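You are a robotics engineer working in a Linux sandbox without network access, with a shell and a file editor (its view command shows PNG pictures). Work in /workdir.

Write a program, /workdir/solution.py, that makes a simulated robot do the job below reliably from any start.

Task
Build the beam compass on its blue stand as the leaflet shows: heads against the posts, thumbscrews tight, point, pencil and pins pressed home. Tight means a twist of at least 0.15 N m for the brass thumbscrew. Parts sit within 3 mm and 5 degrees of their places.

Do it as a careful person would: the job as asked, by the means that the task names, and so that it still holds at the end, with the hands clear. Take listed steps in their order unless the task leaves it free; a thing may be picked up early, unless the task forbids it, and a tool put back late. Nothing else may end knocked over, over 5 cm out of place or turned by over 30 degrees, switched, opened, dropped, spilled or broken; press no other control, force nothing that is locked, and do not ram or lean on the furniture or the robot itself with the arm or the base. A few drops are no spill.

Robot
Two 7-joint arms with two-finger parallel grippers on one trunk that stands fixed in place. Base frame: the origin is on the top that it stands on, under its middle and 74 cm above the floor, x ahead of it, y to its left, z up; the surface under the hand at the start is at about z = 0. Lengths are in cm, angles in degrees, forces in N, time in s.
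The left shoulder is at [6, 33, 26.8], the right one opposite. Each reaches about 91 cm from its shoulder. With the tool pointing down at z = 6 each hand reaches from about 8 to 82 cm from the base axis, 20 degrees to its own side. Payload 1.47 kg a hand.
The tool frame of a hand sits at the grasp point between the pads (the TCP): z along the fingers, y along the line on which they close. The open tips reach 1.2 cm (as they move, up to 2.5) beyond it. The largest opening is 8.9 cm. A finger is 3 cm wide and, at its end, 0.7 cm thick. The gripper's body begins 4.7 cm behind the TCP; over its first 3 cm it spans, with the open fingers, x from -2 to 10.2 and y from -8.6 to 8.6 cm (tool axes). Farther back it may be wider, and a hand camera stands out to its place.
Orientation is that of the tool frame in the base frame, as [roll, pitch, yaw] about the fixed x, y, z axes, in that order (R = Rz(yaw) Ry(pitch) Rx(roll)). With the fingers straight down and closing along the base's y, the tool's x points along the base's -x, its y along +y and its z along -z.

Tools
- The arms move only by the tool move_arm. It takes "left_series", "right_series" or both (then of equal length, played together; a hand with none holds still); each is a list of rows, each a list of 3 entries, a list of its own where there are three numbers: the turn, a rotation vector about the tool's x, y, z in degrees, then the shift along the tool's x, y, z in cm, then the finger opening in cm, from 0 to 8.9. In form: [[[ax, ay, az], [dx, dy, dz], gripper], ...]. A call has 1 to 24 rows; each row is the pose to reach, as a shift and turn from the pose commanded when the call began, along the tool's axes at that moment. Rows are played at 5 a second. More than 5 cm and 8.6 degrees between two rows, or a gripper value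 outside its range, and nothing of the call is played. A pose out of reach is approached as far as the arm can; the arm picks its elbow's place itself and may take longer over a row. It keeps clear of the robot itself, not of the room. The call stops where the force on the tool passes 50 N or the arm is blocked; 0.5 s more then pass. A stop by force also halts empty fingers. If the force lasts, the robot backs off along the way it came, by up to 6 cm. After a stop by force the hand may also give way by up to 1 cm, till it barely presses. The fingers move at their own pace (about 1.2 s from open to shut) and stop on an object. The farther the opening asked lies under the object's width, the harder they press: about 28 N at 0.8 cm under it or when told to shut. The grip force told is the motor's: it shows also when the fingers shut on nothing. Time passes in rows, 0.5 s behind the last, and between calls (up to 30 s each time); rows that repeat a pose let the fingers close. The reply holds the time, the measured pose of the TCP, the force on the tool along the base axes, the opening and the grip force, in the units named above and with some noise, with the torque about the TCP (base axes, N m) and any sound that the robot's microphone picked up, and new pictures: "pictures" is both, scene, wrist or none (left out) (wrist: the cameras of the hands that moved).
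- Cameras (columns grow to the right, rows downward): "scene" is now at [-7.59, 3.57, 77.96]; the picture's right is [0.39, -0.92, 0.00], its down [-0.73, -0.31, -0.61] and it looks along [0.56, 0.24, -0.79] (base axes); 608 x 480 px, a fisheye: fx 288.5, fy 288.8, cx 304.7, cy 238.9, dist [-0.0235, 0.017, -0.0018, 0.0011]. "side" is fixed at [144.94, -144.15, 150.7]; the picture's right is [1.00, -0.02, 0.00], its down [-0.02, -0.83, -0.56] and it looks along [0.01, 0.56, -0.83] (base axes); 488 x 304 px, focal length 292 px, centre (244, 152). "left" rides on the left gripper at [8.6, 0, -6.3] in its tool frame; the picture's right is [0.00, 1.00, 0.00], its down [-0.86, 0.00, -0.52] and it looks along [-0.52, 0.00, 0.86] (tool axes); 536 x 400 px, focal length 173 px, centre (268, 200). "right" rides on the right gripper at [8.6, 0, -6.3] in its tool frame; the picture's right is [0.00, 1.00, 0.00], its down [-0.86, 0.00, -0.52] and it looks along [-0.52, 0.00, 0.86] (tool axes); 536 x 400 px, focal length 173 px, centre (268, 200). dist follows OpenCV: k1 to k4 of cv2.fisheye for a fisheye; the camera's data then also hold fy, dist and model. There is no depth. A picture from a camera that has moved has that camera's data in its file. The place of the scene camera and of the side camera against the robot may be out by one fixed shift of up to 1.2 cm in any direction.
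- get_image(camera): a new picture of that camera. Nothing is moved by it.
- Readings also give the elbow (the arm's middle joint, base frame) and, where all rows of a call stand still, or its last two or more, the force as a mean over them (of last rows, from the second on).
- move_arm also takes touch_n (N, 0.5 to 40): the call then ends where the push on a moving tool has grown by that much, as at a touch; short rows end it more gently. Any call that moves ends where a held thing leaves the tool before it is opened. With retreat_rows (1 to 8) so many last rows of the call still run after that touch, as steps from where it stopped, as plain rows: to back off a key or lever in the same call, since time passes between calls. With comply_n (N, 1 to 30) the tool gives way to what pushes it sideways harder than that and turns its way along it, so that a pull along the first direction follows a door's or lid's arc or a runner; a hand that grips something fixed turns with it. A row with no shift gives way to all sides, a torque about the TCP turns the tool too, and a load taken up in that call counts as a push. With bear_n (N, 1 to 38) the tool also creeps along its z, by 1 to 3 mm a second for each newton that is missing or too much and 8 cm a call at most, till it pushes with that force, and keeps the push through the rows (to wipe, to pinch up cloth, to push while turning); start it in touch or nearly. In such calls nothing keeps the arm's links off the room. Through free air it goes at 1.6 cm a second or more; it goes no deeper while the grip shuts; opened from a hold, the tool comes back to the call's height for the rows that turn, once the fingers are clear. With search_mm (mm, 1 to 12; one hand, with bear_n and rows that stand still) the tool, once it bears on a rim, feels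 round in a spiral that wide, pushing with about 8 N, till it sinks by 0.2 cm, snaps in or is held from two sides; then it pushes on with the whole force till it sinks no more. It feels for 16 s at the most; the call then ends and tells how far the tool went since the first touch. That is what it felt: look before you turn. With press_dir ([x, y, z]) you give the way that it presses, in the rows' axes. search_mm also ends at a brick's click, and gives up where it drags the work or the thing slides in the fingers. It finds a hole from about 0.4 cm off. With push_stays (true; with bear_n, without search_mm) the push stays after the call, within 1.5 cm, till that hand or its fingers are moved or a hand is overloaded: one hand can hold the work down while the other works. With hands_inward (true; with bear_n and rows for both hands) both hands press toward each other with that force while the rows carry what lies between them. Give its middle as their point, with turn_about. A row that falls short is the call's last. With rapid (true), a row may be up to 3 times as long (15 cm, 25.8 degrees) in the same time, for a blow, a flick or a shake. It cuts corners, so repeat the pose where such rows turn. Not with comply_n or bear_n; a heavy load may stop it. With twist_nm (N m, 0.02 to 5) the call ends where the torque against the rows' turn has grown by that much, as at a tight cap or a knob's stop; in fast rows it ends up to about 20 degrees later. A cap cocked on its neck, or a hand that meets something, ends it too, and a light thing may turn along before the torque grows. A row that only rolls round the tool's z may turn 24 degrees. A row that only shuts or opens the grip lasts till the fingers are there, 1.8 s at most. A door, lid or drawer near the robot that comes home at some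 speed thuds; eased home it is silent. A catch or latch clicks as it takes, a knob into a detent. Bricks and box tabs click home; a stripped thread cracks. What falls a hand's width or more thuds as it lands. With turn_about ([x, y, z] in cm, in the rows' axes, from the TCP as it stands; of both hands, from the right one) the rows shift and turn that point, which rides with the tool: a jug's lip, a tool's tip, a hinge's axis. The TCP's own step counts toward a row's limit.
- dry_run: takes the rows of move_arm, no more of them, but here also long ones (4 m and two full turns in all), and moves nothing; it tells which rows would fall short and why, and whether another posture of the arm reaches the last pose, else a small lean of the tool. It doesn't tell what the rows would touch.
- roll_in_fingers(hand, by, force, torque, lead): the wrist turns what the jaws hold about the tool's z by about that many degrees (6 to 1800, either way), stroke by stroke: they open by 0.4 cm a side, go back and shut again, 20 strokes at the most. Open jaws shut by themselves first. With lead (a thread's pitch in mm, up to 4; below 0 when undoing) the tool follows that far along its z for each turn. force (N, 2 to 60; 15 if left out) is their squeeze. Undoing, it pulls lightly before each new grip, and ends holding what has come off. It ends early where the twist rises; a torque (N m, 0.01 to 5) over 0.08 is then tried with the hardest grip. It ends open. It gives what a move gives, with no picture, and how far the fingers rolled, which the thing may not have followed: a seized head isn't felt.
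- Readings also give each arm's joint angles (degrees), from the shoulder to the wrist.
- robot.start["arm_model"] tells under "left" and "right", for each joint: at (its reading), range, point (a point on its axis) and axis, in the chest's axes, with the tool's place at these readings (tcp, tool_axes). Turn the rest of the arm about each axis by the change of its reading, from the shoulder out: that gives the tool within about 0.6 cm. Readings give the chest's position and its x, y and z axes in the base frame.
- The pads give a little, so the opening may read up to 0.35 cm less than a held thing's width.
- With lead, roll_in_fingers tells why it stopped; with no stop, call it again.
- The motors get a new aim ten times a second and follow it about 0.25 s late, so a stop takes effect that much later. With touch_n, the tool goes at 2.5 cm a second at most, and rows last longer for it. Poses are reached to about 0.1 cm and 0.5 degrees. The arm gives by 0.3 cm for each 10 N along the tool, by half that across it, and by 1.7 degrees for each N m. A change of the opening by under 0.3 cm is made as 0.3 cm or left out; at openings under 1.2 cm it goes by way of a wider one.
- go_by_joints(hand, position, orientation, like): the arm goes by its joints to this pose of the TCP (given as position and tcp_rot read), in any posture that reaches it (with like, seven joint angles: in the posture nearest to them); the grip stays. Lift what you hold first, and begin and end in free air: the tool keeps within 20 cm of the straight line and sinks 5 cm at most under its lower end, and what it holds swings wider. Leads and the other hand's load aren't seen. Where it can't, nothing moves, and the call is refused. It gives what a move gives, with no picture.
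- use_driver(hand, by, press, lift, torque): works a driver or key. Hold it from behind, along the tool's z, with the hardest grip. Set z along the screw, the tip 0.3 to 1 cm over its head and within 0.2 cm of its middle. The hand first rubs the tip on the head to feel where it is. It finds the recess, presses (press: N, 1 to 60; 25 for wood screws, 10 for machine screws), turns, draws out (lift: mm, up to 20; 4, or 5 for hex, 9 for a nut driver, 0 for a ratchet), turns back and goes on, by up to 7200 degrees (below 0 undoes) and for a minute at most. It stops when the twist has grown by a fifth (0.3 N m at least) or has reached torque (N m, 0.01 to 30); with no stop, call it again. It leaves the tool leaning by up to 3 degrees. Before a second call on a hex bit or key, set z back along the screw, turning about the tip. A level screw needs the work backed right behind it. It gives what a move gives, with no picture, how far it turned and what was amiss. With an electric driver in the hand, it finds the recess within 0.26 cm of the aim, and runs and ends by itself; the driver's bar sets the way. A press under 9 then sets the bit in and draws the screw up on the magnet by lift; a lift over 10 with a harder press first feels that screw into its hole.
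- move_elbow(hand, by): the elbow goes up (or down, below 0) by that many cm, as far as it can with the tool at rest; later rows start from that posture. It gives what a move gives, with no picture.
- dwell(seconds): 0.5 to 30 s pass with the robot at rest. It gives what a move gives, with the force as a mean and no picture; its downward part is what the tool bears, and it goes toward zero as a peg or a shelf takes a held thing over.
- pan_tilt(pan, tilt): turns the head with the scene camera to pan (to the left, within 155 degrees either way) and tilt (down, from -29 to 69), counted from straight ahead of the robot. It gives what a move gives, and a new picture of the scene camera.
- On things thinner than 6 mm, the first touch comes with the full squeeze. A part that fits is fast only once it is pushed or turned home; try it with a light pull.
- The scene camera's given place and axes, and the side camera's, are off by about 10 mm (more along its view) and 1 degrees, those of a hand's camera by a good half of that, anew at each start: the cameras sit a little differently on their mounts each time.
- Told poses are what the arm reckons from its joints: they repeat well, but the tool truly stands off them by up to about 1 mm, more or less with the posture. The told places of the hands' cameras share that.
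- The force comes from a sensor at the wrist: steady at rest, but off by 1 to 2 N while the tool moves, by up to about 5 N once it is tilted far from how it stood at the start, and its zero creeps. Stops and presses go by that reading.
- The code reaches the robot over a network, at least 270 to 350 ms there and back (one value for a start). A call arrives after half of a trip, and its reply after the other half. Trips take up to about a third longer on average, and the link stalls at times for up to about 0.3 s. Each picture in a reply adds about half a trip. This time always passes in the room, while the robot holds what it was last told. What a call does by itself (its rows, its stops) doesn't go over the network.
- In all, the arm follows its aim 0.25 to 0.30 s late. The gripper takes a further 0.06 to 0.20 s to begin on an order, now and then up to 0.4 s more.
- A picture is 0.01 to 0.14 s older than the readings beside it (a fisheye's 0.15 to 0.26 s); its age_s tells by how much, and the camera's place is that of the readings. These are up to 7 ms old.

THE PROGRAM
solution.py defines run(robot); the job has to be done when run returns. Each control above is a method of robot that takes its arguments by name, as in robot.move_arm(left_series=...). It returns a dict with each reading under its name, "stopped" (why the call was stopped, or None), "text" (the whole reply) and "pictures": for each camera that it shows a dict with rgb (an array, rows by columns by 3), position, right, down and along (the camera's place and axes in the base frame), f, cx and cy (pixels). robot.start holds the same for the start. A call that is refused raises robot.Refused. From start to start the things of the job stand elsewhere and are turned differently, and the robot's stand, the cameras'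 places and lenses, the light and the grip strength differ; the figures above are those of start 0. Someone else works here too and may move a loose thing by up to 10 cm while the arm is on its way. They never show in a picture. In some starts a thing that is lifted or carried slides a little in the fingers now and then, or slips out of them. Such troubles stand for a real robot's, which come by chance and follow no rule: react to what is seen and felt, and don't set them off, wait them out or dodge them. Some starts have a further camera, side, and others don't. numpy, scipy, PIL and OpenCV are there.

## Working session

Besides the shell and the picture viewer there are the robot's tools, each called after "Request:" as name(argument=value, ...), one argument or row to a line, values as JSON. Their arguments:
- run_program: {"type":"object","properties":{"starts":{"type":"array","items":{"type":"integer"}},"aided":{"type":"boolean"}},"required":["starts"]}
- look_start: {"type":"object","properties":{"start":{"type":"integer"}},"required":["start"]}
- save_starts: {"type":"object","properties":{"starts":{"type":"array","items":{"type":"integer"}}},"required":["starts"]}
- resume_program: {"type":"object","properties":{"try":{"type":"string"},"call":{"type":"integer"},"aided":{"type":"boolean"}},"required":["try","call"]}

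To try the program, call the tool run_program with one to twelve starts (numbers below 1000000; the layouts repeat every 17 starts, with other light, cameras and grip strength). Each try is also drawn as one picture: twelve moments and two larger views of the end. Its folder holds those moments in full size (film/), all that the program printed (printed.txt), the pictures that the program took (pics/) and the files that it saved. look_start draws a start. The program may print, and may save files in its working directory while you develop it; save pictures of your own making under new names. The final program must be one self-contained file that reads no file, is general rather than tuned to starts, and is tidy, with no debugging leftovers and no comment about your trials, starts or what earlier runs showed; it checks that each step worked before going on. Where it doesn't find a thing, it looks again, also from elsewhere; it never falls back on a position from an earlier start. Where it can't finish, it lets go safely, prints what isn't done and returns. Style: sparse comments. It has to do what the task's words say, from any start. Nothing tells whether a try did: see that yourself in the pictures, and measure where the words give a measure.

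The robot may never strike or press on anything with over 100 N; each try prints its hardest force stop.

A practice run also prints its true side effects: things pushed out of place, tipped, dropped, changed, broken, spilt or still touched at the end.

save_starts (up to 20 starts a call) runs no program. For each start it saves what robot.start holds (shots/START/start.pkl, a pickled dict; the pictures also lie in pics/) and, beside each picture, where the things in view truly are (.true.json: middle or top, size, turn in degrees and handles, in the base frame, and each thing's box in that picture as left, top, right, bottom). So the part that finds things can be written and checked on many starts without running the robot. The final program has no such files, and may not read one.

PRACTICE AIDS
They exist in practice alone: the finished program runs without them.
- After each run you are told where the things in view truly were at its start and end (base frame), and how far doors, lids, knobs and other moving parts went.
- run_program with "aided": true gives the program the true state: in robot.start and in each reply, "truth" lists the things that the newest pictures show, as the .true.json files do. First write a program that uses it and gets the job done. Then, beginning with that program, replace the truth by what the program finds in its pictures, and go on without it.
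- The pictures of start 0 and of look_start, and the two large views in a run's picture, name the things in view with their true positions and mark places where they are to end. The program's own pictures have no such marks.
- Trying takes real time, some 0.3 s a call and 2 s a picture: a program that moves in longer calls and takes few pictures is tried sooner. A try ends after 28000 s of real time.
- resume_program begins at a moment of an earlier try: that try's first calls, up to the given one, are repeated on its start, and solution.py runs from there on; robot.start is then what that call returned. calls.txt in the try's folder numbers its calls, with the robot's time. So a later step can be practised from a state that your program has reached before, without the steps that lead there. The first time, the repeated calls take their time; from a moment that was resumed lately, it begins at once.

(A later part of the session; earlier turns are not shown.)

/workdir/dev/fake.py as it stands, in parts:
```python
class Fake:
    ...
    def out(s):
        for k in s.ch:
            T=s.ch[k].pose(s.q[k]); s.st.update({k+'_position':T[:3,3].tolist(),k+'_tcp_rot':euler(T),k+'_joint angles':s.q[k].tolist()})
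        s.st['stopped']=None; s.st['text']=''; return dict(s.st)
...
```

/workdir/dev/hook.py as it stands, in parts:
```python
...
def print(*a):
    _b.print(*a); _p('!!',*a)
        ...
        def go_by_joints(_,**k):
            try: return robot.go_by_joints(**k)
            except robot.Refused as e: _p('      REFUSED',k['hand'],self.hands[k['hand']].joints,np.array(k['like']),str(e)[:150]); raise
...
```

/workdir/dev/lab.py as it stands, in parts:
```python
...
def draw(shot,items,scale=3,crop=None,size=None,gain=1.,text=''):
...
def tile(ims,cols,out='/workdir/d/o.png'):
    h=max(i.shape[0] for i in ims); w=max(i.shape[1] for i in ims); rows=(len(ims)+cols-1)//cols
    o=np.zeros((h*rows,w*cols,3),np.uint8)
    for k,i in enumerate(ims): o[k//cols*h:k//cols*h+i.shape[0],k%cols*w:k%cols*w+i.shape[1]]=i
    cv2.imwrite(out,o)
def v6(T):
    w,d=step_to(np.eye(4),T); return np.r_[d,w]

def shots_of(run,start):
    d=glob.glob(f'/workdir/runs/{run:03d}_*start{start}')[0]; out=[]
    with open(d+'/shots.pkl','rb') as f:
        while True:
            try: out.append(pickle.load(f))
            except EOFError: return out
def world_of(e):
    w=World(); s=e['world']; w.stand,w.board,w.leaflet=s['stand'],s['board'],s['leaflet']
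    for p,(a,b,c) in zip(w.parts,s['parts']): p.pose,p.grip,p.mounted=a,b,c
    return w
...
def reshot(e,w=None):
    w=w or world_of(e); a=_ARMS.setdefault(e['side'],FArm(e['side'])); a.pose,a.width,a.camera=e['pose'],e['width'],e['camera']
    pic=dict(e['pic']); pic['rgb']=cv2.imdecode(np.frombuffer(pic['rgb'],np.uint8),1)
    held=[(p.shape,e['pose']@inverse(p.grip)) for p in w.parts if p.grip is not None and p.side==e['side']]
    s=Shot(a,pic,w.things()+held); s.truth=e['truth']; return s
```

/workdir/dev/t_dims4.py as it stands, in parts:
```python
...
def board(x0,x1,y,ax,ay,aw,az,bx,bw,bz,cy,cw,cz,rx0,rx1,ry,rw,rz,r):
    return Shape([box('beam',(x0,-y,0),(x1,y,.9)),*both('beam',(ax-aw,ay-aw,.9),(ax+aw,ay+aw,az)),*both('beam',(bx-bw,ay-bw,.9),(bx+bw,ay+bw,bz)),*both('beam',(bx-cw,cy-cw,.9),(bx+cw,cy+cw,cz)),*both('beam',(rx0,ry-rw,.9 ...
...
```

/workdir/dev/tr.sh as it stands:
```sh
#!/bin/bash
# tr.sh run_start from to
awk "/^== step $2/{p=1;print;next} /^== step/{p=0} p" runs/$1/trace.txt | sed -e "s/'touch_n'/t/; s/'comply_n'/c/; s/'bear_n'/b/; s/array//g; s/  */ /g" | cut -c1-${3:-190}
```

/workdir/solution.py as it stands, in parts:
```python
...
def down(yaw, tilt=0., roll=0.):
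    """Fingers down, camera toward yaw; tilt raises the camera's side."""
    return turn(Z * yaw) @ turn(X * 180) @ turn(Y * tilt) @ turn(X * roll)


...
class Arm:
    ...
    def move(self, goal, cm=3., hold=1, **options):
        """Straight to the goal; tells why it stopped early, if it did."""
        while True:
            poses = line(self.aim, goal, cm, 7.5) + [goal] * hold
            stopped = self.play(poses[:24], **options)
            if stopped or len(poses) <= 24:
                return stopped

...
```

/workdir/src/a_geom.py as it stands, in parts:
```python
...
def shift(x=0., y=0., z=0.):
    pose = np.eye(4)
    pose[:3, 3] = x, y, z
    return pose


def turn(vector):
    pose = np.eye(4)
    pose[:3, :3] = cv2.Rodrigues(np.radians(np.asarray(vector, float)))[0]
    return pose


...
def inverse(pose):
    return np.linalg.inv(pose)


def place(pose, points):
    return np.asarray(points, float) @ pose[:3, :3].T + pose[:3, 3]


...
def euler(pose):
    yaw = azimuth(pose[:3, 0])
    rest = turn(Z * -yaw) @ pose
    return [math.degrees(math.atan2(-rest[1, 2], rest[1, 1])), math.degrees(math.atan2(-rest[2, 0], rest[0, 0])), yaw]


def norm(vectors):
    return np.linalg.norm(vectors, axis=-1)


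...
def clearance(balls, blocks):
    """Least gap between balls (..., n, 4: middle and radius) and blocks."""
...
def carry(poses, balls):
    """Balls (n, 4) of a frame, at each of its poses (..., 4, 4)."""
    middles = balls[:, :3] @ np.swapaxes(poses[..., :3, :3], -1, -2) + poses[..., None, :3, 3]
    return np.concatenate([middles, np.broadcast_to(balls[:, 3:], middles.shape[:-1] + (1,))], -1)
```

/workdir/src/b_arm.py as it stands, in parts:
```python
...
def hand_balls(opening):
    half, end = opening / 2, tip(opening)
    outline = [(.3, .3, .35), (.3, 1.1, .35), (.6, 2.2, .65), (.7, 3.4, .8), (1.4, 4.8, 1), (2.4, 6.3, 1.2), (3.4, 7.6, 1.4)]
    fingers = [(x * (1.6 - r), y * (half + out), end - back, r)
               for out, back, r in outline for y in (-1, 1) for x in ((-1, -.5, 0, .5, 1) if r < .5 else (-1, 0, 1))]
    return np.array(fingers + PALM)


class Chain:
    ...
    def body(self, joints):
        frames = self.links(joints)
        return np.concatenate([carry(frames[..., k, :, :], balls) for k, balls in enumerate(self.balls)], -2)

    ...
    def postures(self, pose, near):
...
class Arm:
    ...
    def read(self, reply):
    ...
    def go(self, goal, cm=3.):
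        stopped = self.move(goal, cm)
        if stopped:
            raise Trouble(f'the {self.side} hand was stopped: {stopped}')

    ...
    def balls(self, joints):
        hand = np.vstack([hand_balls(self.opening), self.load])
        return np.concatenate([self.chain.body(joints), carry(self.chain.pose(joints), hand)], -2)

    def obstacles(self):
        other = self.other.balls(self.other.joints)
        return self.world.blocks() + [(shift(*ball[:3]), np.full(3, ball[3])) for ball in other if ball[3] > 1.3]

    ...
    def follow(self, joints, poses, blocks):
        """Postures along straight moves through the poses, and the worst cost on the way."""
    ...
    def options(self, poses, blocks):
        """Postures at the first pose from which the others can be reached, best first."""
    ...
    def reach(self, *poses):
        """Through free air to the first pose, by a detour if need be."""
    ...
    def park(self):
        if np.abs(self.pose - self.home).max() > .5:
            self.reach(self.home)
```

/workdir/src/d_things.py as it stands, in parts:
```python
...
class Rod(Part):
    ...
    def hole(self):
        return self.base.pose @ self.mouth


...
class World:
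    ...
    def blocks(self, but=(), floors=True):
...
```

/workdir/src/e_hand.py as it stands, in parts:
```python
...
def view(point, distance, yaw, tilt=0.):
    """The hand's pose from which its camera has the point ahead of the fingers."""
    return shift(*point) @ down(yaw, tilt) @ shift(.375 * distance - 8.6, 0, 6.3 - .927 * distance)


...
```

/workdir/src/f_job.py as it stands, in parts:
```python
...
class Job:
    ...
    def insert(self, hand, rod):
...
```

View /workdir/runs/032_start14/film.png

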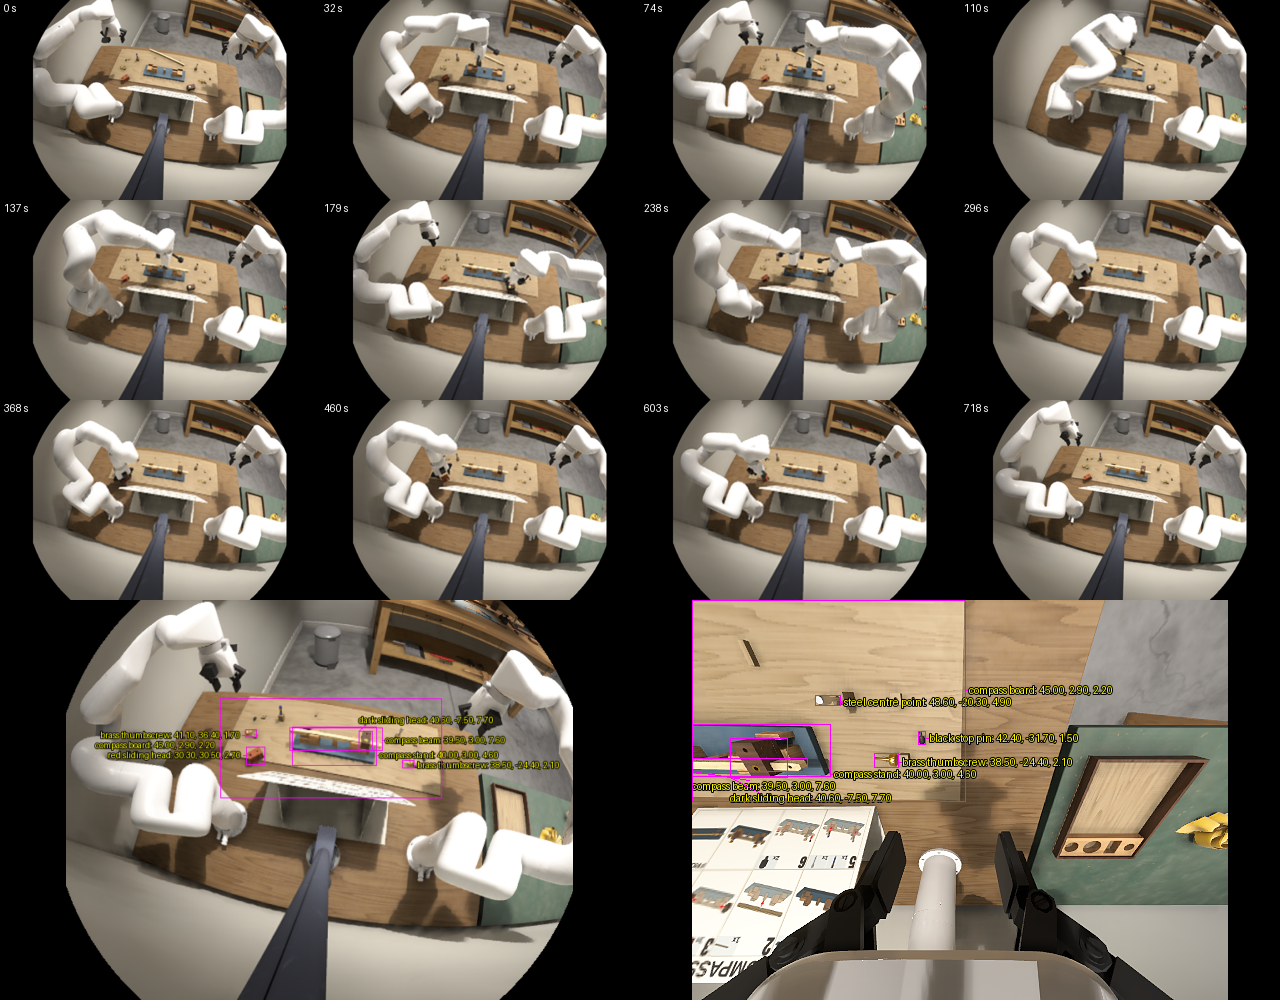

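```bash
cd /workdir && cat dev/lab.py | head -30; python3 - <<'EOF'
import sys; sys.path.insert(0,'dev')
from lab import *
S=shots_of('032',14)
last=None
for i,e in enumerate(S):
    T={t['name']:t['centre'] for t in e['truth'] or []}
    v=(T.get('compass board'),T.get('compass stand'))
    if v[0] and v[0]!=last: print(i,e['time'],e['tag'],v); last=v[0]
EOF
grep -vE 'REFUSED|shot|sight|confirm|pick' runs/032_start14/trace.txt | tail -32 | cut -c1-170
```

```text
import pickle,sys,glob,time,types
for f in sorted(glob.glob('/workdir/src/*.py')): exec(compile(open(f).read(),f,'exec'))
np.set_printoptions(suppress=True, precision=2, linewidth=200)
class FArm:
    def __init__(s,side): s.side=side; s.camera=CAMERA; s.board=np.array([.15,-.27,5.]); s.sign=1 if side=='left' else -1
def load(run,start=None):
    d=glob.glob(f'/workdir/runs/{run:03d}_'+('*' if start is None else f'start{start}'))[0]; return pickle.load(open(d+'/log.pkl','rb'))
def mkshot(arms,e,screens=()):
    a=arms[e['side']]; a.pose=e['pose']; a.width=e['width']; return Shot(a,e['pic'],screens)
def draw(shot,items,scale=3,crop=None,size=None,gain=1.,text=''):
    im=(255*(shot.rgb[...,::-1]/255.)**(1/gain)).astype('u1')
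    if size:
        c=shot.pixels(place(items[0][1],items[0][0].centre)) if crop is None else np.array(crop); x0=int(np.clip(c[0]-size[0]/2,0,536-size[0])); y0=int(np.clip(c[1]-size[1]/2,0,400-size[1])); im=im[y0:y0+size[1],x0:x0+size[0]]
    else: x0=y0=0
    im=cv2.resize(im,None,fx=scale,fy=scale,interpolation=cv2.INTER_CUBIC)
    for shape,pose in items:
        P,rate,off,clear,ln=shot.edges(shape,pose,1)
        for uv,o,c in zip(shot.pixels(P),off,clear):
            q=((uv-(x0,y0)+.5)*scale-.5).round().astype(int); g=c*np.exp(-.5*(o/.8)**2)
            if 0<=q[0]<im.shape[1] and 0<=q[1]<im.shape[0]: im[q[1]:q[1]+(1 if scale<3 else 2),q[0]:q[0]+(1 if scale<3 else 2)]=(0,255,0) if g>.35 else (0,255,255) if g>.12 else (255,0,255)
    if text: cv2.putText(im,text,(3,14),0,.45,(255,255,255),1)
    return im
def tile(ims,cols,out='/workdir/d/o.png'):
    h=max(i.shape[0] for i in ims); w=max(i.shape[1] for i in ims); rows=(len(ims)+cols-1)//cols
    o=np.zeros((h*rows,w*cols,3),np.uint8)
    for k,i in enumerate(ims): o[k//cols*h:k//cols*h+i.shape[0],k%cols*w:k%cols*w+i.shape[1]]=i
    cv2.imwrite(out,o)
def v6(T):
    w,d=step_to(np.eye(4),T); return np.r_[d,w]

      r slide_head {'bear_n': 11, 'comply_n': 1} off [ 0.   -0.02  0.03] at [ 40.24 -12.8    9.07] F [  0.3 -11.1  -0.4] w 5.32   
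      r slide_head {'touch_n': 4} off [-0.01 -1.32 -0.08] at [ 40.24 -13.08   9.18] F [ 0.2  0.  -1.5] w 5.32  TOUCH 
      r slide_head {'bear_n': 5, 'comply_n': 1} off [ 0.01  0.28 -0.08] at [ 40.25 -12.8    9.1 ] F [-0.9 -0.3 -2.6] w 5.32   
      r slide_head {'bear_n': 8, 'comply_n': 1} off [-0.04  2.79 -0.14] at [ 40.22 -10.01   9.04] F [ 0.4 -0.1 -1.6] w 5.32   
      r slide_head {'touch_n': 4, 'comply_n': 1.5} off [-0.03 -0.04 -0.03] at [40.19 -6.55  9.06] F [ 0.5  0.3 -2.7] w 5.32   
      r slide_head {'touch_n': 4, 'comply_n': 1.5} off [ 0.01 -0.43 -0.04] at [40.23 -6.22  9.05] F [ 0.2 -1.4 -1.5] w 5.32  TOUCH 
      locate d=[-0.03  0.08 -0.08] compass stand [38.98  5.1  -0.08  0.01 -0.06 -0.03] m=0.48 [29, 30] err [-0.02 -0.01 -0.08] tilt 0
      locate d=[-0.02 -0.07 -0.05] dark [38.98 -5.37  5.76 -0.33  0.29 -0.5 ] m=0.70 [29, 30] err [-0.06  0.03 -0.15] tilt 1
      gap 0.02 true 0.05
== step slide_head the red head t=260 cpu 30 real 440
!! the red head: the left arm finds no free way
      l lay {'touch_n': 3} off [ 0.04  0.01 -0.05] at [28.98 31.46  4.86] F [-0.2  0.1  0.1] w 5.32   
      l lay {'touch_n': 3} off [-0.01 -0.03  0.46] at [28.93 31.42  3.59] F [-0.3 -0.3  0.8] w 5.32  TOUCH 
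!! the red head: the left arm finds no free way
      l lay {'touch_n': 3} off [-0.   -0.05 -0.01] at [28.95 31.46  4.89] F [-0.3  0.3  0.1] w 5.32   
      l lay {'touch_n': 3} off [0.02 0.02 0.52] at [28.97 31.53  3.65] F [-0.1  0.3  0.5] w 5.32  TOUCH 
!! the red head: the left arm finds no free way
      l lay {'touch_n': 3} off [-0.01 -0.01  0.04] at [28.88 31.54  4.93] F [-0.3  0.2  0.5] w 5.32   
      l lay {'touch_n': 3} off [ 0.   -0.06  0.49] at [28.89 31.48  3.61] F [-0.2  0.   0.7] w 5.28  TOUCH 
!! the red head: the left arm finds no free way
      l lay {'touch_n': 3} off [-0.06  0.02  0.05] at [28.83 31.54  5.02] F [-0.3  0.2 -0.1] w 5.32   
      l lay {'touch_n': 3} off [-0.02  0.03  0.5 ] at [28.87 31.55  3.7 ] F [-0.2 -0.1  0.6] w 5.32  TOUCH 
!! the red head: the left arm finds no free way
      l lay {'touch_n': 3} off [-0.02 -0.03  0.  ] at [28.8  31.53  4.94] F [0.  0.2 0.1] w 5.28   
      l lay {'touch_n': 3} off [ 0.01 -0.01  0.51] at [28.83 31.56  3.68] F [-0.5  0.5  0.8] w 5.28  TOUCH 
!! the red head: the left arm finds no free way
      l lay {'touch_n': 3} off [-0.04  0.05  0.01] at [28.72 31.64  4.94] F [0.1 0.7 0.2] w 5.28   
      l lay {'touch_n': 3} off [0.01 0.02 0.49] at [28.77 31.61  3.65] F [0.4 0.6 1.1] w 5.28  TOUCH 
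!! the red head: the left arm finds no free way
      l lay {'touch_n': 3} off [0.03 0.04 0.02] at [28.73 31.75  5.  ] F [ 0.1  0.6 -0.1] w 5.32   
      l lay {'touch_n': 3} off [ 0.07 -0.03  0.51] at [28.77 31.68  3.72] F [0.4 0.5 0.7] w 5.32  TOUCH 
!! Not mounted: the red head, the right thumbscrew, the left thumbscrew, the point, the pencil, the right pin, the left pinTraceback (most recent call last):
  File "<stdin>", line 3, in <module>
  File "/workdir/dev/lab.py", line 32, in shots_of
    d=glob.glob(f'/workdir/runs/{run:03d}_*start{start}')[0]; out=[]
                                ^^^^^^^^^
ValueError: Unknown format code 'd' for object of type 'str'
```

```bash
cd /workdir && dev/tr.sh 032_start11 'tighten the left' | head -70; grep -B12 -A3 'upper arm' runs/032_start1/trace.txt | cut -c1-220 | head -40
```

```text
== step tighten the left thumbscrew t=558 cpu 93 real 1371
 shot 55 l t=750 tighten>insert>fetch>find>close_ups>look
 shot 56 l t=754 tighten>insert>fetch>find>close_ups>look
 sight 0.31 0.27 0.12 0.09 thumbscrew [ 43.77 38.69 0.75 33.14 -66.52 45.45] m=0.33 [55, 56] err [0.06 0.09 0.1 ] tilt 58
 shot 57 l t=758 tighten>insert>fetch>find>leads>look
 sight 0.38 0.30 0.24 0.09 thumbscrew [ 39.16 38.12 1.14 86.57 -32.45 114.79] m=0.38 [57] err [-1.82 -0.21 0.42] tilt 58
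 shot 58 l t=761 tighten>insert>fetch>find>close_ups>look
 shot 59 l t=765 tighten>insert>fetch>find>close_ups>look
 sight 0.29 0.19 0.07 0.04 thumbscrew [ 43.83 38.9 0.74 34.7 -66.72 47.04] m=0.33 [58, 59] err [0.17 0.26 0.07] tilt 58
 shot 60 l t=770 tighten>insert>fetch>find>close_ups>look
 shot 61 l t=774 tighten>insert>fetch>find>close_ups>look
 sight 0.29 0.13 0.11 thumbscrew [ 43.93 38.83 0.75 33.55 -67.58 45.25] m=0.33 [60, 61] err [0.22 0.23 0.06] tilt 58
 shot 62 l t=776 tighten>insert>fetch>find>leads>look
 sight 0.39 0.33 0.27 0.09 thumbscrew [ 41.78 35.96 5.09 3.39 179.66 0.04] m=0.39 [62] err [-0.71 -1.04 1.69] tilt 58
 shot 63 l t=782 tighten>insert>fetch>find>close_ups>look
 shot 64 l t=786 tighten>insert>fetch>find>close_ups>look
 sight 0.30 0.22 0.12 0.09 thumbscrew [ 43.9 38.82 0.77 33.48 -66.74 45.56] m=0.33 [63, 64] err [0.2 0.21 0.11] tilt 58
 shot 65 l t=790 tighten>insert>fetch>find>close_ups>look
 shot 66 l t=794 tighten>insert>fetch>find>close_ups>look
 sight 0.31 0.15 0.10 thumbscrew [ 43.88 38.81 0.71 33.13 -66.62 45.38] m=0.35 [65, 66] err [0.17 0.22 0.06] tilt 58
 shot 67 l t=798 tighten>insert>fetch>find>leads>look
 sight 0.00 thumbscrew [38.47 25.97 0.9 0. 0. 0.04] m=0.00 [67] err [ -4.03 -11.03 1.7 ] tilt 58
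 shot 68 l t=802 tighten>insert>fetch>find>leads>look
 sight 0.38 0.28 0.17 0.08 thumbscrew [ 40. 38.27 1.26 80.54 -39.57 106.11] m=0.38 [68] err [-1.26 -0.33 0.52] tilt 58
 shot 69 l t=806 tighten>insert>fetch>find>close_ups>look
 shot 70 l t=810 tighten>insert>fetch>find>close_ups>look
 sight 0.33 0.17 0.09 0.07 thumbscrew [ 43.88 38.87 0.83 33.71 -66.8 45.98] m=0.34 [69, 70] err [0.18 0.26 0.17] tilt 58
 shot 71 l t=816 tighten>insert>fetch>find>leads>look
 sight 0.37 0.29 0.19 0.08 thumbscrew [ 41.89 36.06 5.15 4.08 -179.69 -0.33] m=0.37 [71] err [-0.62 -0.93 1.74] tilt 58
 shot 72 l t=819 tighten>insert>fetch>find>close_ups>look
 shot 73 l t=823 tighten>insert>fetch>find>close_ups>look
 sight 0.30 0.21 0.14 0.10 thumbscrew [ 43.91 38.85 0.84 34.09 -67.33 45.8 ] m=0.31 [72, 73] err [0.22 0.23 0.15] tilt 58
 shot 74 l t=828 tighten>insert>fetch>find>leads>look
 sight 0.35 0.27 0.23 0.09 thumbscrew [ 44.09 38.41 1.06 30.04 -69.99 39.58] m=0.35 [74] err [ 0.19 -0.06 0.33] tilt 58
 shot 75 l t=833 tighten>insert>fetch>find>close_ups>look
 shot 76 l t=837 tighten>insert>fetch>find>close_ups>look
 sight 0.32 0.31 0.13 0.08 thumbscrew [ 43.82 38.74 0.89 33.86 -67.32 45.62] m=0.32 [75, 76] err [0.12 0.13 0.21] tilt 58
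 shot 77 l t=841 tighten>insert>fetch>find>leads>look
 sight 0.46 0.35 0.21 0.09 thumbscrew [ 43.84 38.71 1.13 34.76 -68.83 45.47] m=0.46 [77] err [0.14 0.07 0.39] tilt 58
 shot 78 l t=844 tighten>insert>fetch>find>close_ups>look
 shot 79 l t=848 tighten>insert>fetch>find>close_ups>look
 sight 0.26 0.24 0.12 0.07 thumbscrew [ 43.92 38.89 0.8 33.88 -67.6 45.51] m=0.29 [78, 79] err [0.22 0.27 0.11] tilt 58
 shot 80 l t=853 tighten>insert>fetch>find>close_ups>look
 shot 81 l t=857 tighten>insert>fetch>find>close_ups>look
 sight 0.31 0.21 0.15 0.08 thumbscrew [ 43.97 38.85 0.82 33.53 -67.59 44.97] m=0.34 [80, 81] err [0.25 0.25 0.13] tilt 58
 shot 82 l t=862 tighten>insert>fetch>find>leads>look
 sight 0.05 thumbscrew [38.6 25.99 0.9 -0.02 -0. -0.01] m=0.05 [82] err [ -3.9 -11.01 1.7 ] tilt 58
 shot 83 l t=866 tighten>insert>fetch>find>leads>look
 sight 0.00 thumbscrew [38.47 25.97 0.9 0. 0. 0.04] m=0.00 [83] err [ -4.03 -11.03 1.7 ] tilt 58
 shot 84 l t=870 tighten>insert>fetch>find>leads>look
 sight 0.24 0.14 0.13 0.00 thumbscrew [ 32.04 -8.16 2.95 79.76 -39.66 105.89] m=0.24 [84] err [-5.84 5.63 -7.07] tilt 0
!! the left thumbscrew: it is not to be seen
 shot 85 l t=874 survey>look
 shot 86 l t=878 survey>look
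 sight 0.38 0.07 thumbscrew [ 43.78 38.7 1.07 34.09 -67.28 46.08] m=0.38 [85, 86] err [0.09 0.08 0.38] tilt 58
 sight 0.41 0.07 pencil [48.53 18.04 0.9 -0.26 1. 1.32] m=0.41 [85, 86] err [-0. 0.06 -0.04] tilt 1
 sight 0.60 0.25 0.24 0.19 stop pin [ 45.92 28.35 1.37 -37.44 -84.23 -37.53] m=0.60 [85, 86] err [-0.01 0.06 -0.13] tilt 90
 shot 87 l t=884 tighten>insert>fetch>find>close_ups>look
 shot 88 l t=888 tighten>insert>fetch>find>close_ups>look
 sight 0.30 0.27 0.08 thumbscrew [ 43.79 38.74 0.81 33.7 -65.91 46.53] m=0.31 [87, 88] err [0.11 0.13 0.17] tilt 58
 shot 89 l t=892 tighten>insert>fetch>find>leads>look
 sight 0.40 0.33 0.25 0.09 thumbscrew [ 39.6 38.66 1.14 80.58 -38.93 106.87] m=0.40 [89] err [-1.64 0.08 0.41] tilt 58
 l go {} off [-0.06 -0.88 0.25] at [38.36 37.09 10.5 ] F [0.3 0.7 0.3] w 0.0 stopped in row 8 (left hand): the arm was blocked (forearm on something outside); the commanded pose is now the m
!! the left thumbscrew: the left hand was stopped: stopped in row 8 (left hand): the arm was blocked (forearm on something outside); the commanded pose is now the measured one
 shot 90 l t=901 survey>look
 shot 91 l t=905 survey>look
 sight 0.38 0.07 thumbscrew [ 43.73 38.7 1.09 34.61 -67.07 46.78] m=0.38 [90, 91] err [0.07 0.06 0.4 ] tilt 58
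 sight 0.40 0.09 0.03 pencil [48.6 17.98 0.84 -0.35 0.76 -1.54] m=0.40 [90, 91] err [ 0.05 0. -0.09] tilt 1
 sight 0.59 0.25 0.25 0.24 stop pin [ 45.93 28.33 1.35 -37.2 -84.38 -37.25] m=0.59 [90, 91] err [-0. 0.03 -0.16] tilt 90
 shot 92 l t=913 tighten>insert>fetch>find>close_ups>look
      felt -0.04 tighten
== step tighten the left thumbscrew t=405 cpu 40 real 1018
   shot 51 l t=604 tighten>insert>fetch>find>close_ups>look
   shot 52 l t=608 tighten>insert>fetch>find>close_ups>look
      sight 0.59 0.59 0.18 0.08 thumbscrew [  36.02   42.9     1.13  -91.77  -26.38 -121.68] m=0.59 [51, 52] err [-0.06 -0.03  0.01] tilt 73
   plan the left thumbscrew 1.5s ('pick', array([39.36, 44.99,  3.97]), array([179.9 , -15.92,  31.98]), 'put z', array([-0.87, -0.49,  0.01]), 'x', array([0., 0., 1.]), 'grip', array([1.59, 0.  , 4.55]))
   shot 53 l t=615 tighten>insert>fetch>pick
      confirm d=[-0.01  0.02 -0.  ] thumbscrew [  36.     42.93    1.19  -91.95  -26.26 -121.78] m=0.52 [53] err [-0.07 -0.01  0.07] tilt 73
      l pick {'touch_n': 5} off [ 0.02  0.01 -0.02] at [39.14 44.87  4.91] F [-0.1 -0.3 -0.5] w 3.6   
      l pick {'touch_n': 5} off [0.08 0.03 0.06] at [39.43 45.04  4.03] F [-0.1 -0.4 -0.4] w 3.6   
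   shot 54 l t=621 tighten>insert>fetch>pick
      confirm d=[ 0.02  0.03 -0.  ] thumbscrew [  36.03   42.95    1.19  -91.78  -26.6  -121.42] m=0.45 [53, 54] err [-0.06  0.03  0.06] tilt 73
!! the left thumbscrew: the left arm was stopped: stopped (left hand): the arm was blocked (upper arm on something outside); the commanded pose is now the measured one
      l lay {'touch_n': 3} off [ 0.01 -0.01  0.03] at [39.39 45.05  5.22] F [-0.4  0.2 -0.8] w 2.33   
      l lay {'touch_n': 3} off [0.01 0.01 0.52] at [39.39 45.07  3.94] F [-0.7  0.2 -0.2] w 2.33  TOUCH 
   shot 55 l t=649 survey>look
```

```bash
cd /workdir && sed -n 31,46p dev/lab.py; cat dev/fake.py; python3 - <<'EOF'
import sys; sys.path.insert(0,'dev')
from lab import *
S=shots_of(32,14)
last=None
for i,e in enumerate(S):
    T={t['name']:t['centre'] for t in e['truth'] or []}
    v=(T.get('compass board'),T.get('compass stand'))
    if v[0] and v[0]!=last: print(i,e['time'],e['tag'],v); last=v[0]
print(i,e['time'],e['tag'],e['joints'],v6(e['pose']))
EOF
tail -12 runs/032_start14/calls.txt; grep -n -B3 -A3 'go_by' runs/032_start1/calls.txt | awk '$2>620 && $2<650' ; ls runs/032_start1/film
```

```text
def shots_of(run,start):
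    d=glob.glob(f'/workdir/runs/{run:03d}_*start{start}')[0]; out=[]
    with open(d+'/shots.pkl','rb') as f:
        while True:
            try: out.append(pickle.load(f))
            except EOFError: return out
def world_of(e):
    w=World(); s=e['world']; w.stand,w.board,w.leaflet=s['stand'],s['board'],s['leaflet']
    for p,(a,b,c) in zip(w.parts,s['parts']): p.pose,p.grip,p.mounted=a,b,c
    return w
_ARMS={}
def reshot(e,w=None):
    w=w or world_of(e); a=_ARMS.setdefault(e['side'],FArm(e['side'])); a.pose,a.width,a.camera=e['pose'],e['width'],e['camera']
    pic=dict(e['pic']); pic['rgb']=cv2.imdecode(np.frombuffer(pic['rgb'],np.uint8),1)
    held=[(p.shape,e['pose']@inverse(p.grip)) for p in w.parts if p.grip is not None and p.side==e['side']]
    s=Shot(a,pic,w.things()+held); s.truth=e['truth']; return s
class Fake:
    class Refused(Exception): pass
    def __init__(s,n):
        s.start=pickle.load(open(f'shots/{n}/start.pkl','rb')); s.st=dict(s.start); s.t=0
        s.ch={k:Chain(s.start['arm_model'][k],np.array(s.start['chest position'])) for k in ('left','right')}
        s.q={k:np.array(s.start[k+'_joint angles'],float) for k in s.ch}
        s.out()
    def out(s):
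        for k in s.ch:
            T=s.ch[k].pose(s.q[k]); s.st.update({k+'_position':T[:3,3].tolist(),k+'_tcp_rot':euler(T),k+'_joint angles':s.q[k].tolist()})
        s.st['stopped']=None; s.st['text']=''; return dict(s.st)
    def move_arm(s,**kw):
        for k in s.ch:
            if k+'_series' in kw:
                T0=s.ch[k].pose(s.q[k])
                for w,d,g in kw[k+'_series']: s.q[k]=s.ch[k].solve(T0@shift(*d)@turn(w),s.q[k][None],6)[0][0]
                s.st[k+'_width']=g
        return s.out()
    def go_by_joints(s,hand,position,orientation,like):
        print('   jump',hand,s.q[hand].round(),np.round(like)); s.q[hand]=np.array(like); return s.out()
    def get_image(s,camera): return s.out()
0 11.8 get_bearings>survey>look ([44.5, 5.0, 2.2], [39.5, 5.0, 4.6])
70 681.7 slide_head>fetch>pick [113.5 -18.3 -98.6 151.2 143.6 -30.9 -89.7] [ 28.72  31.69   3.62 166.81  66.55   0.09]
268 681.7 s move_arm
269 682.1 s get_image
270 683.7 s move_arm
271 686.4 s move_arm
272 688.2 s move_arm
273 691.5 s move_arm
274 700.4 s move_arm
275 706.1 s move_arm
276 708.7 s move_arm
277 710.6 s move_arm
278 712.4 s move_arm
279 717.7 s go_by_joints
271-271 622.7 s move_arm
272-272 625.1 s move_arm
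273-273 626.8 s move_arm
274:274 630.6 s go_by_joints
275-275 632.7 s move_arm
276:276 635.3 s go_by_joints
277-277 640.9 s move_arm
278-278 643.5 s move_arm
279-279 645.7 s move_arm
280-280 647.3 s move_arm
281:281 649.4 s go_by_joints
282-282 649.7 s get_image
00_0s.png
01_51s.png
02_111s.png
03_157s.png
04_227s.png
05_317s.png
06_489s.png
07_681s.png
08_847s.png
09_992s.png
10_1225s.png
11_1415s.png
```

```bash
cd /workdir && ls -la runs/032_start11 | head; ls runs/032_start11/pics | head -3; python3 - <<'EOF'
import sys; sys.path.insert(0,'dev')
from lab import *
exec(open('dev/fake.py').read())
def setup(n,e):
    f=Fake(n); job=Job(f); w=world_of(e); job.world=w
    for h in job.hands.values(): h.world=w
    h=job.hands[e['side']]; h.joints=e['joints']; h.pose=h.aim=e['pose']; f.q[e['side']]=e['joints'].copy()
    return f,job,h
S=shots_of(32,11)
for i in (88,89,90):
    e=S[i]; f,job,h=setup(11,e); B=h.chain.body(e['joints'])
    print(i,e['joints'],v6(e['pose'])[:3],np.array(euler(e['pose'])),'room',clearance(B,job.world.blocks()),'ymax',(B[:,1]+B[:,3]).max(),'wall',job.world.board[1,3]+68.5)
e=S[89]; f,job,h=setup(11,e); h.opening=0
p=job.world.parts[4]
pose=shift(39.6,38.66,1.14)@turn([80.58,-38.93,106.87]); point=place(pose,p.shape.centre)
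for d in (16,):
  for yaw in (-20,70,-110,25,-65,115,160):
    at=view(point,d,yaw); j,c=h.options([at],h.obstacles()); tr,cc=h.follow(h.joints[None],(h.pose,at),h.obstacles()); B=h.chain.body(tr[-1,0])
    print(yaw,at[:3,3],c[:1],j[:1],'straight',tr[-1,0],cc,(B[:,1]+B[:,3]).max())
EOF
```

```text
total 68316
drwxr-xr-x  4 agent agent     4096 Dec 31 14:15 .
drwxr-xr-x 65 agent agent     4096 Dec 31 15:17 ..
-rw-r--r--  1 agent agent    15068 Jan  1  1970 calls.txt
drwxr-xr-x  2 agent agent     4096 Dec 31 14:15 film
-rw-r--r--  1 agent agent  1325370 Jan  1  1970 film.png
drwxr-xr-x  2 agent agent    20480 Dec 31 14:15 pics
-rw-r--r--  1 agent agent      510 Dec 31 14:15 printed.txt
-rw-r--r--  1 agent agent 68434475 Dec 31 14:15 shots.pkl
-rw-r--r--  1 agent agent    74858 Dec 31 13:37 solution.py
000_left.json
000_left.png
000_right.json
88 [ 62.4 -20.9 -66.4 148.6 -28.1  43.9  88.7] [41.71 34.6  10.19] [-179.8    0.1   70.1] room 11.242086331871892 ymax 50.23779207726532 wall 63.47380055531571
89 [ 78.4 -33.  -46.  141.7 -34.7  58.6  53.4] [40.78 16.98 21.65] [-179.8  -10.1    0.1] room 9.421206313570053 ymax 54.052594241745666 wall 63.47380055531571
90 [ 65.1 -41.2 -33.4 145.4 -34.8  62.1  50.8] [39.31 19.96 25.41] [-179.8  -15.1    0. ] room 7.5190641564786205 ymax 55.95473639883709 wall 63.47380055531571
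-20 [38.42 37.96 10.25] [5.82] [[ 61.04 -42.2  -71.17 151.95 -49.69  56.5    8.78]] straight [ 63.25 -46.47 -72.74 151.45 -53.2   59.85  11.39] [8.17] 60.2602316779565
70 [39.97 34.63 10.25] [4.16] [[ 70.8  -42.15 -74.12 149.54 -50.41  56.91 105.21]] straight [ 56.69 -24.57 -61.44 151.84 -31.16  44.92  90.76] [3.42] 51.21687044321634
-110 [41.75 39.52 10.25] [2.36] [[ 69.47 -40.68 -79.09 145.11 -50.12  56.52 -82.86]] straight [ 75.25 -62.3  -79.73 143.01 -65.04  73.95 -72.78] [1304.93] 65.64765094113858
25 [38.5  35.98 10.25] [5.69] [[ 64.47 -42.98 -71.12 152.16 -50.24  57.04  57.69]] straight [ 59.62 -35.68 -67.08 153.09 -43.31  51.57  52.47] [4.04] 55.919605675602234
-65 [39.76 39.43 10.25] [4.4] [[ 63.3  -41.07 -74.61 148.97 -49.67  56.2  -38.43]] straight [ 68.65 -55.31 -77.18 147.46 -60.17  67.56 -30.93] [1133.21] 63.53555053910087
115 [41.96 34.72 10.25] [2.39] [[ 75.08 -37.99 -77.73 146.09 -47.66  54.47 148.03]] straight [ 52.42 -15.21 -56.29 148.94 -19.34  41.28 126.85] [1.99] 47.25002219161563
160 [43.3  36.19 10.25] [3.86] [[ 92.42  39.75 -98.57 143.02  49.57  56.15 118.15]] straight [ 45.6   -9.52 -51.05 146.51 -11.53  40.07 163.8 ] [24.57] 45.01965358077612
```

```bash
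cd /workdir && sed -n 262,282p runs/032_start1/calls.txt | tr '\n' '|'; cat >> dev/lab.py <<'EOF'
exec(open('/workdir/dev/fake.py').read())
def setup(n,e):
    f=Fake(n); job=Job(f); w=world_of(e); job.world=w; job.beam=w.parts[0]
    for h in job.hands.values():
        h.world=w; q=h.chain.postures(h.home,h.joints); f.q[h.side]=q[np.abs(q-(80,-30,-55,125,-30,70,50)).sum(1).argmin()]
    f.q[e['side']]=e['joints'].copy(); r=f.out()
    for h in job.hands.values(): h.read(r)
    return f,job,job.hands[e['side']]
def path_stats(h,q0,q1):
    tr=q0+np.linspace(0,1,41)[:,None]*(q1-q0); P=h.chain.pose(tr)[:,:3,3]; d=P[-1]-P[0]; t=np.clip((P-P[0])@d/(d@d+1e-9),0,1)
    dev=norm(P-P[0]-t[:,None]*d).max(); sink=min(P[0,2],P[-1,2])-P[:,2].min(); B=h.chain.body(tr); bl=h.obstacles()
    room=np.array([clearance(B[:,[k]],bl).min() for k in range(B.shape[1])])
    return 'dev %.1f sink %.1f hand %.1f room'%(dev,sink,clearance(carry(h.chain.pose(tr),hand_balls(h.opening)),bl).min())+str(room.round(1))
EOF
python3 - <<'EOF'
import sys; sys.path.insert(0,'dev')
from lab import *
S=shots_of(32,1); e=S[54]; f,job,h=setup(1,e); print(e['joints'])
rod=job.world.parts[4]; rod.grip=inverse(rod.pose)@h.pose; h.part=rod; h.opening=0; h.load=carry(inverse(rod.grip),rod.shape.balls())
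g=f.go_by_joints
def gj(hand,position,orientation,like):
    print(path_stats(h,f.q[hand],np.array(like))); return g(hand,position,orientation,like)
f.go_by_joints=gj
h.go(shift(z=7)@h.pose)
for s in range(0,360,30):
    T=rod.hole@turn(Z*s)@rod.grip
    if norm(T[:3,2]-(-.87,-.49,0))<.2: break
h.reach(shift(z=5)@T,T,T@shift(z=-5)); print(h.joints)
for e in S[55:64]: print(e['tag'],e['joints'])
print('start 14')
S=shots_of(32,14); e=S[70]; f,job,h=setup(14,e); g=f.go_by_joints; f.go_by_joints=gj; h.opening=6.5
h.go(shift(z=5)@h.pose); h.park()
EOF
```

```text
262 604.4 s get_image|263 608.2 s move_arm|264 608.5 s get_image|265 613.0 s move_arm|266 615.4 s move_arm|267 615.7 s get_image|268 619.0 s move_arm|269 621.0 s move_arm|270 621.3 s get_image|271 622.7 s move_arm|272 625.1 s move_arm|273 626.8 s move_arm|274 630.6 s go_by_joints|275 632.7 s move_arm|276 635.3 s go_by_joints|277 640.9 s move_arm|278 643.5 s move_arm|279 645.7 s move_arm|280 647.3 s move_arm|281 649.4 s go_by_joints|282 649.7 s get_image|[  60.1  -90.4  -89.4  157.5 -104.4   85.    70.1]
dev 6.2 sink 2.8 hand 2.7 room[ 6.2 10.8 13.4 10.3 11.  11.2 12.   5.9  4.1  7.6 11.1 12.9  9.3 10.7  7.5]
   jump left [ 62. -90. -74. 156. -90.  91.  69.] [ 130.  -87. -101.   95.   -1.  107. -102.]
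[ 129.56  -87.08 -101.43   94.55   -1.23  106.78 -101.9 ]
survey>look [ 88.6 -55.5 -47.2 143.  -51.5  76.7  64.8]
survey>look [ 74.  -29.6 -51.1 133.6 -36.7  77.3 130.4]
tighten>insert>fetch>find>close_ups>look [ 57.2 -74.2 -74.7 151.1 -68.8  83.3   9.1]
tighten>insert>fetch>find>close_ups>look [ 59.4 -57.9 -74.  151.5 -60.6  69.2 100.1]
tighten>insert>fetch>pick [ 51.6 -64.2 -74.1 159.6 -81.7  64.7  69.2]
tighten>insert>fetch>pick [ 60.4 -61.8 -90.3 156.3 -94.3  58.8  73.7]
tighten>insert>glance [ 138.1  -89.5 -101.    81.1   -1.9  111.2 -101.7]
tighten>insert>glance [ 127.5  -88.6 -101.2   90.1   -3.2  112.7 -102.3]
tighten>insert [ 130.5  -90.3 -103.5   92.8   -5.   106.6 -104.2]
start 14
dev 27.0 sink 0.1 hand 1.6 room[ 7.4 12.3 13.4 10.3 12.5 13.7 15.5 12.4 11.4 14.8 18.  18.3 16.5 14.1 12.2]
   jump left [  88.  -18.  -74.  148.  153.  -40. -100.] [ 69. -56. -52. 130. -41.  91.  31.]
```

```bash
cd /workdir && dev/tr.sh 032_start4 'tighten the left' | head -12; cat dev/t_plan2.py; python3 - <<'EOF'
import sys; sys.path.insert(0,'dev')
from lab import *
S=shots_of(32,4); ims=[]
idx=[i for i,e in enumerate(S) if e['tag'].endswith('close_ups>look') and e['side']=='left' and e['time']>600][:4]
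for i in idx:
    e=S[i+1] if 0 else S[i]; s=reshot(e); w=world_of(S[idx[-1]+1]); p=w.parts[4]
    ims.append(draw(s,[(p.shape,p.pose),(BOARD,w.board)],3,size=(160,130)))
tile(ims,4); print(v6(p.pose), w.board[:3,3])
f=Fake(4); print(f.ch['left'].low,f.ch['left'].high)
EOF
```

```text
== step tighten the left thumbscrew t=609 cpu 133 real 1422
 shot 59 l t=812 tighten>insert>fetch>find>close_ups>look
 shot 60 l t=816 tighten>insert>fetch>find>close_ups>look
 sight 0.60 0.60 0.18 0.08 thumbscrew [ 34.97 35.64 1.33 -75.31 -43.29 -100.89] m=0.60 [59, 60] err [-0.02 -0.02 0.23] tilt 74
 plan the left thumbscrew 0.2s None
 plan the left thumbscrew 2.0s None
!! the left thumbscrew: no grip suits it
 shot 61 l t=824 survey>look
 shot 62 l t=828 survey>look
 sight 0.57 0.19 0.15 thumbscrew [ 34.98 35.66 1.38 -75.85 -43.52 -100.56] m=0.57 [61, 62] err [0. 0.01 0.25] tilt 74
 sight 0.49 0.12 0.09 pencil [48.47 28.07 0.96 -0.99 0.81 -1.75] m=0.49 [61, 62] err [-0.07 0.14 0.03] tilt 1
 sight 0.56 0.37 0.28 0.24 stop pin [ 43.36 43.16 1.73 111.29 -28.32 111.29] m=0.56 [61, 62] err [-0.08 0.03 0.23] tilt 90
exec(open('dev/lab.py').read()); exec(open('dev/fake.py').read())
import json,random
def world_of(n):
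    r=Fake(n); job=Job(r); w=job.world; T={}
    for f in glob.glob(f'shots/{n}/**/*.true.json',recursive=True):
        j=json.load(open(f)); j=j if isinstance(j,list) else j.get('things',j)
        for t in j: T[t['name']+('LR'[t['centre'][1]<0] if 'screw' in t['name'] or 'pin' in t['name'] else '')]=t
    yc=T['blue pencil stub']['centre'][1]-23; w.stand=w.board=shift(39,yc,0); w.leaflet=shift(26.5,0,.9)@turn(Y*-30)
    names=['compass beam','dark sliding head','red sliding head','brass thumbscrewR','brass thumbscrewL','steel centre point','blue pencil stub','black stop pinR','black stop pinL']
    rnd=random.Random(n)
    for p,nm in zip(w.parts,names):
        t=T.get(nm)
        if t is None: t=dict(centre=[44,yc+36*p.sign,1.5],tilt=90,yaw=0)
        if p.shape is BEAM: p.pose=shift(*t['centre'])@turn(Z*(t['yaw']-90))@shift(z=-.9)
        elif not p.round: p.pose=shift(*t['centre'])@turn(Z*(t['yaw']-90))@shift(*-p.shape.centre)
        elif t['tilt']<5: p.pose=w.holder(p)
        else: p.pose=shift(*t['centre'])@turn(Z*rnd.uniform(0,360))@turn(Y*-t['tilt'])@shift(*-p.shape.centre)
    for h in job.hands.values(): h.park()
    return job
if __name__=='__main__':
  for n in map(int,sys.argv[1:]):
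    job=world_of(n); w=job.world
    for k,p in enumerate(w.parts):
        h=job.hands[p.side]; t0=time.time()
        if k==0: goals=[w.stand@shift(z=6.7)@turn(Z*s) for s in (0,180)]; off=[5*Z]; end=goals[0]
        elif k<3: goals=[w.stand@shift(0,10.45*p.sign,5.9)]; off=[8.2*Y*p.sign+5*Z,8.2*Y*p.sign]; end=goals[0]
        else: goals=[p.hole@shift(z=-p.entry)@turn(Z*s) for s in range(0,360,30)]; off=[(p.entry+5)*Z]; end=p.hole@shift(z=-p.home)
        r=h.plan(p,goals,off)
        print(n,p.name.ljust(22),'%.1fs'%(time.time()-t0),None if r is None else (np.array(euler(r[0]@r[2])).round(),'put z',(r[3]@r[2])[:3,2],'x',(r[3]@r[2])[:3,0],'grip',r[2][:3,3]))
        p.pose=end
[  34.96   35.62    1.18  -75.7   -43.57 -100.64] [38.95  5.06  0.  ]
[-175. -116. -175.   -3. -175.  -95. -175.] [175. 118. 175. 181. 175. 178. 175.]
```

View /workdir/d/o.png

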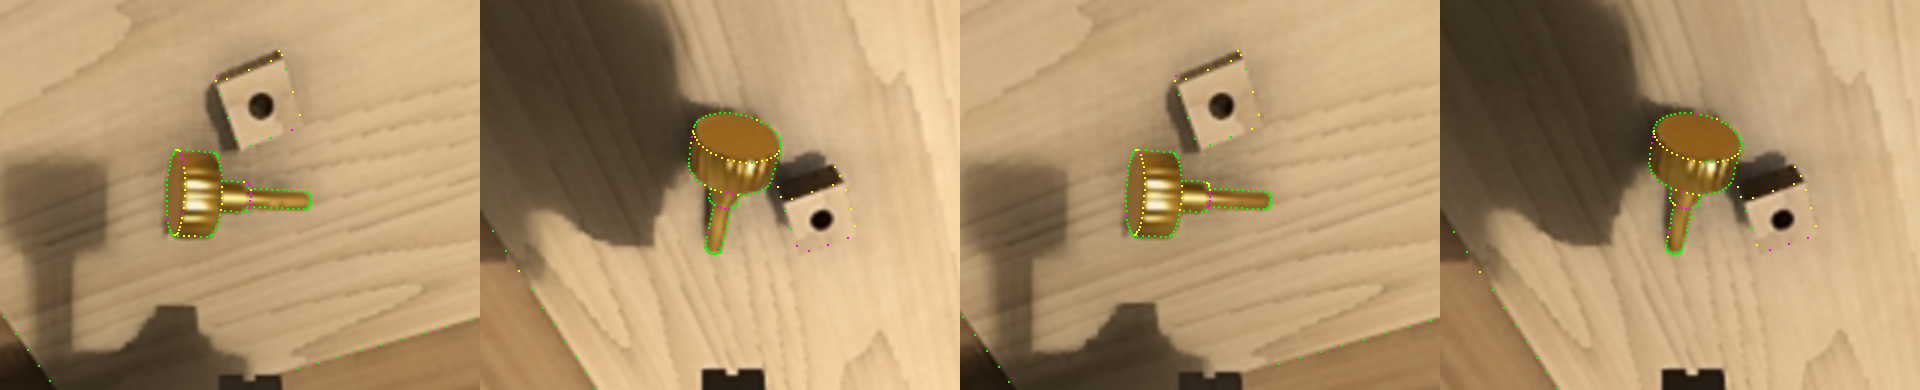

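```bash
cd /workdir && cat > dev/ex_wall.py <<'EOF'

np.set_printoptions(suppress=True,precision=1,linewidth=200)
def run(robot):
    job=Job(robot); h=job.hands['left']
    def rep(tag):
        B=h.chain.body(h.joints); k=(B[:,1]+B[:,3]).argmax()
        print(tag,h.joints,h.pose[:3,3],'elbow',h.reply['left_elbow'],'ball',k,B[k],'ymax %.1f'%(B[k,1]+B[k,3]),(h.reply['stopped'] or '')[:90])
    def jump(q):
        T=h.chain.pose(np.array(q,float))
        try: h.read(robot.go_by_joints(hand='left',position=T[:3,3].tolist(),orientation=euler(T),like=list(q)))
        except robot.Refused as e: print('refused',e)
        rep('jump')
    h.park(); rep('home'); home=h.joints.tolist()
    for x,yaw,z in ((38,-20,12),(30,0,20),(48,-60,12)):
        h.move(shift(x,30,z)@down(yaw)); rep('at')
        for k in range(14):
            st=h.move(shift(y=2)@h.aim,cm=.5,hold=2); rep('  out')
            if st: break
        h.move(shift(x,30,28)@down(0)); jump(home)
    jump([62,-90,-74,156,-90,91,69])
    if not h.reply['stopped']: jump([130,-87,-101,95,-1,107,-102])
EOF
cat src/*.py dev/ex_wall.py > solution.py
```

```text
(no output)
```

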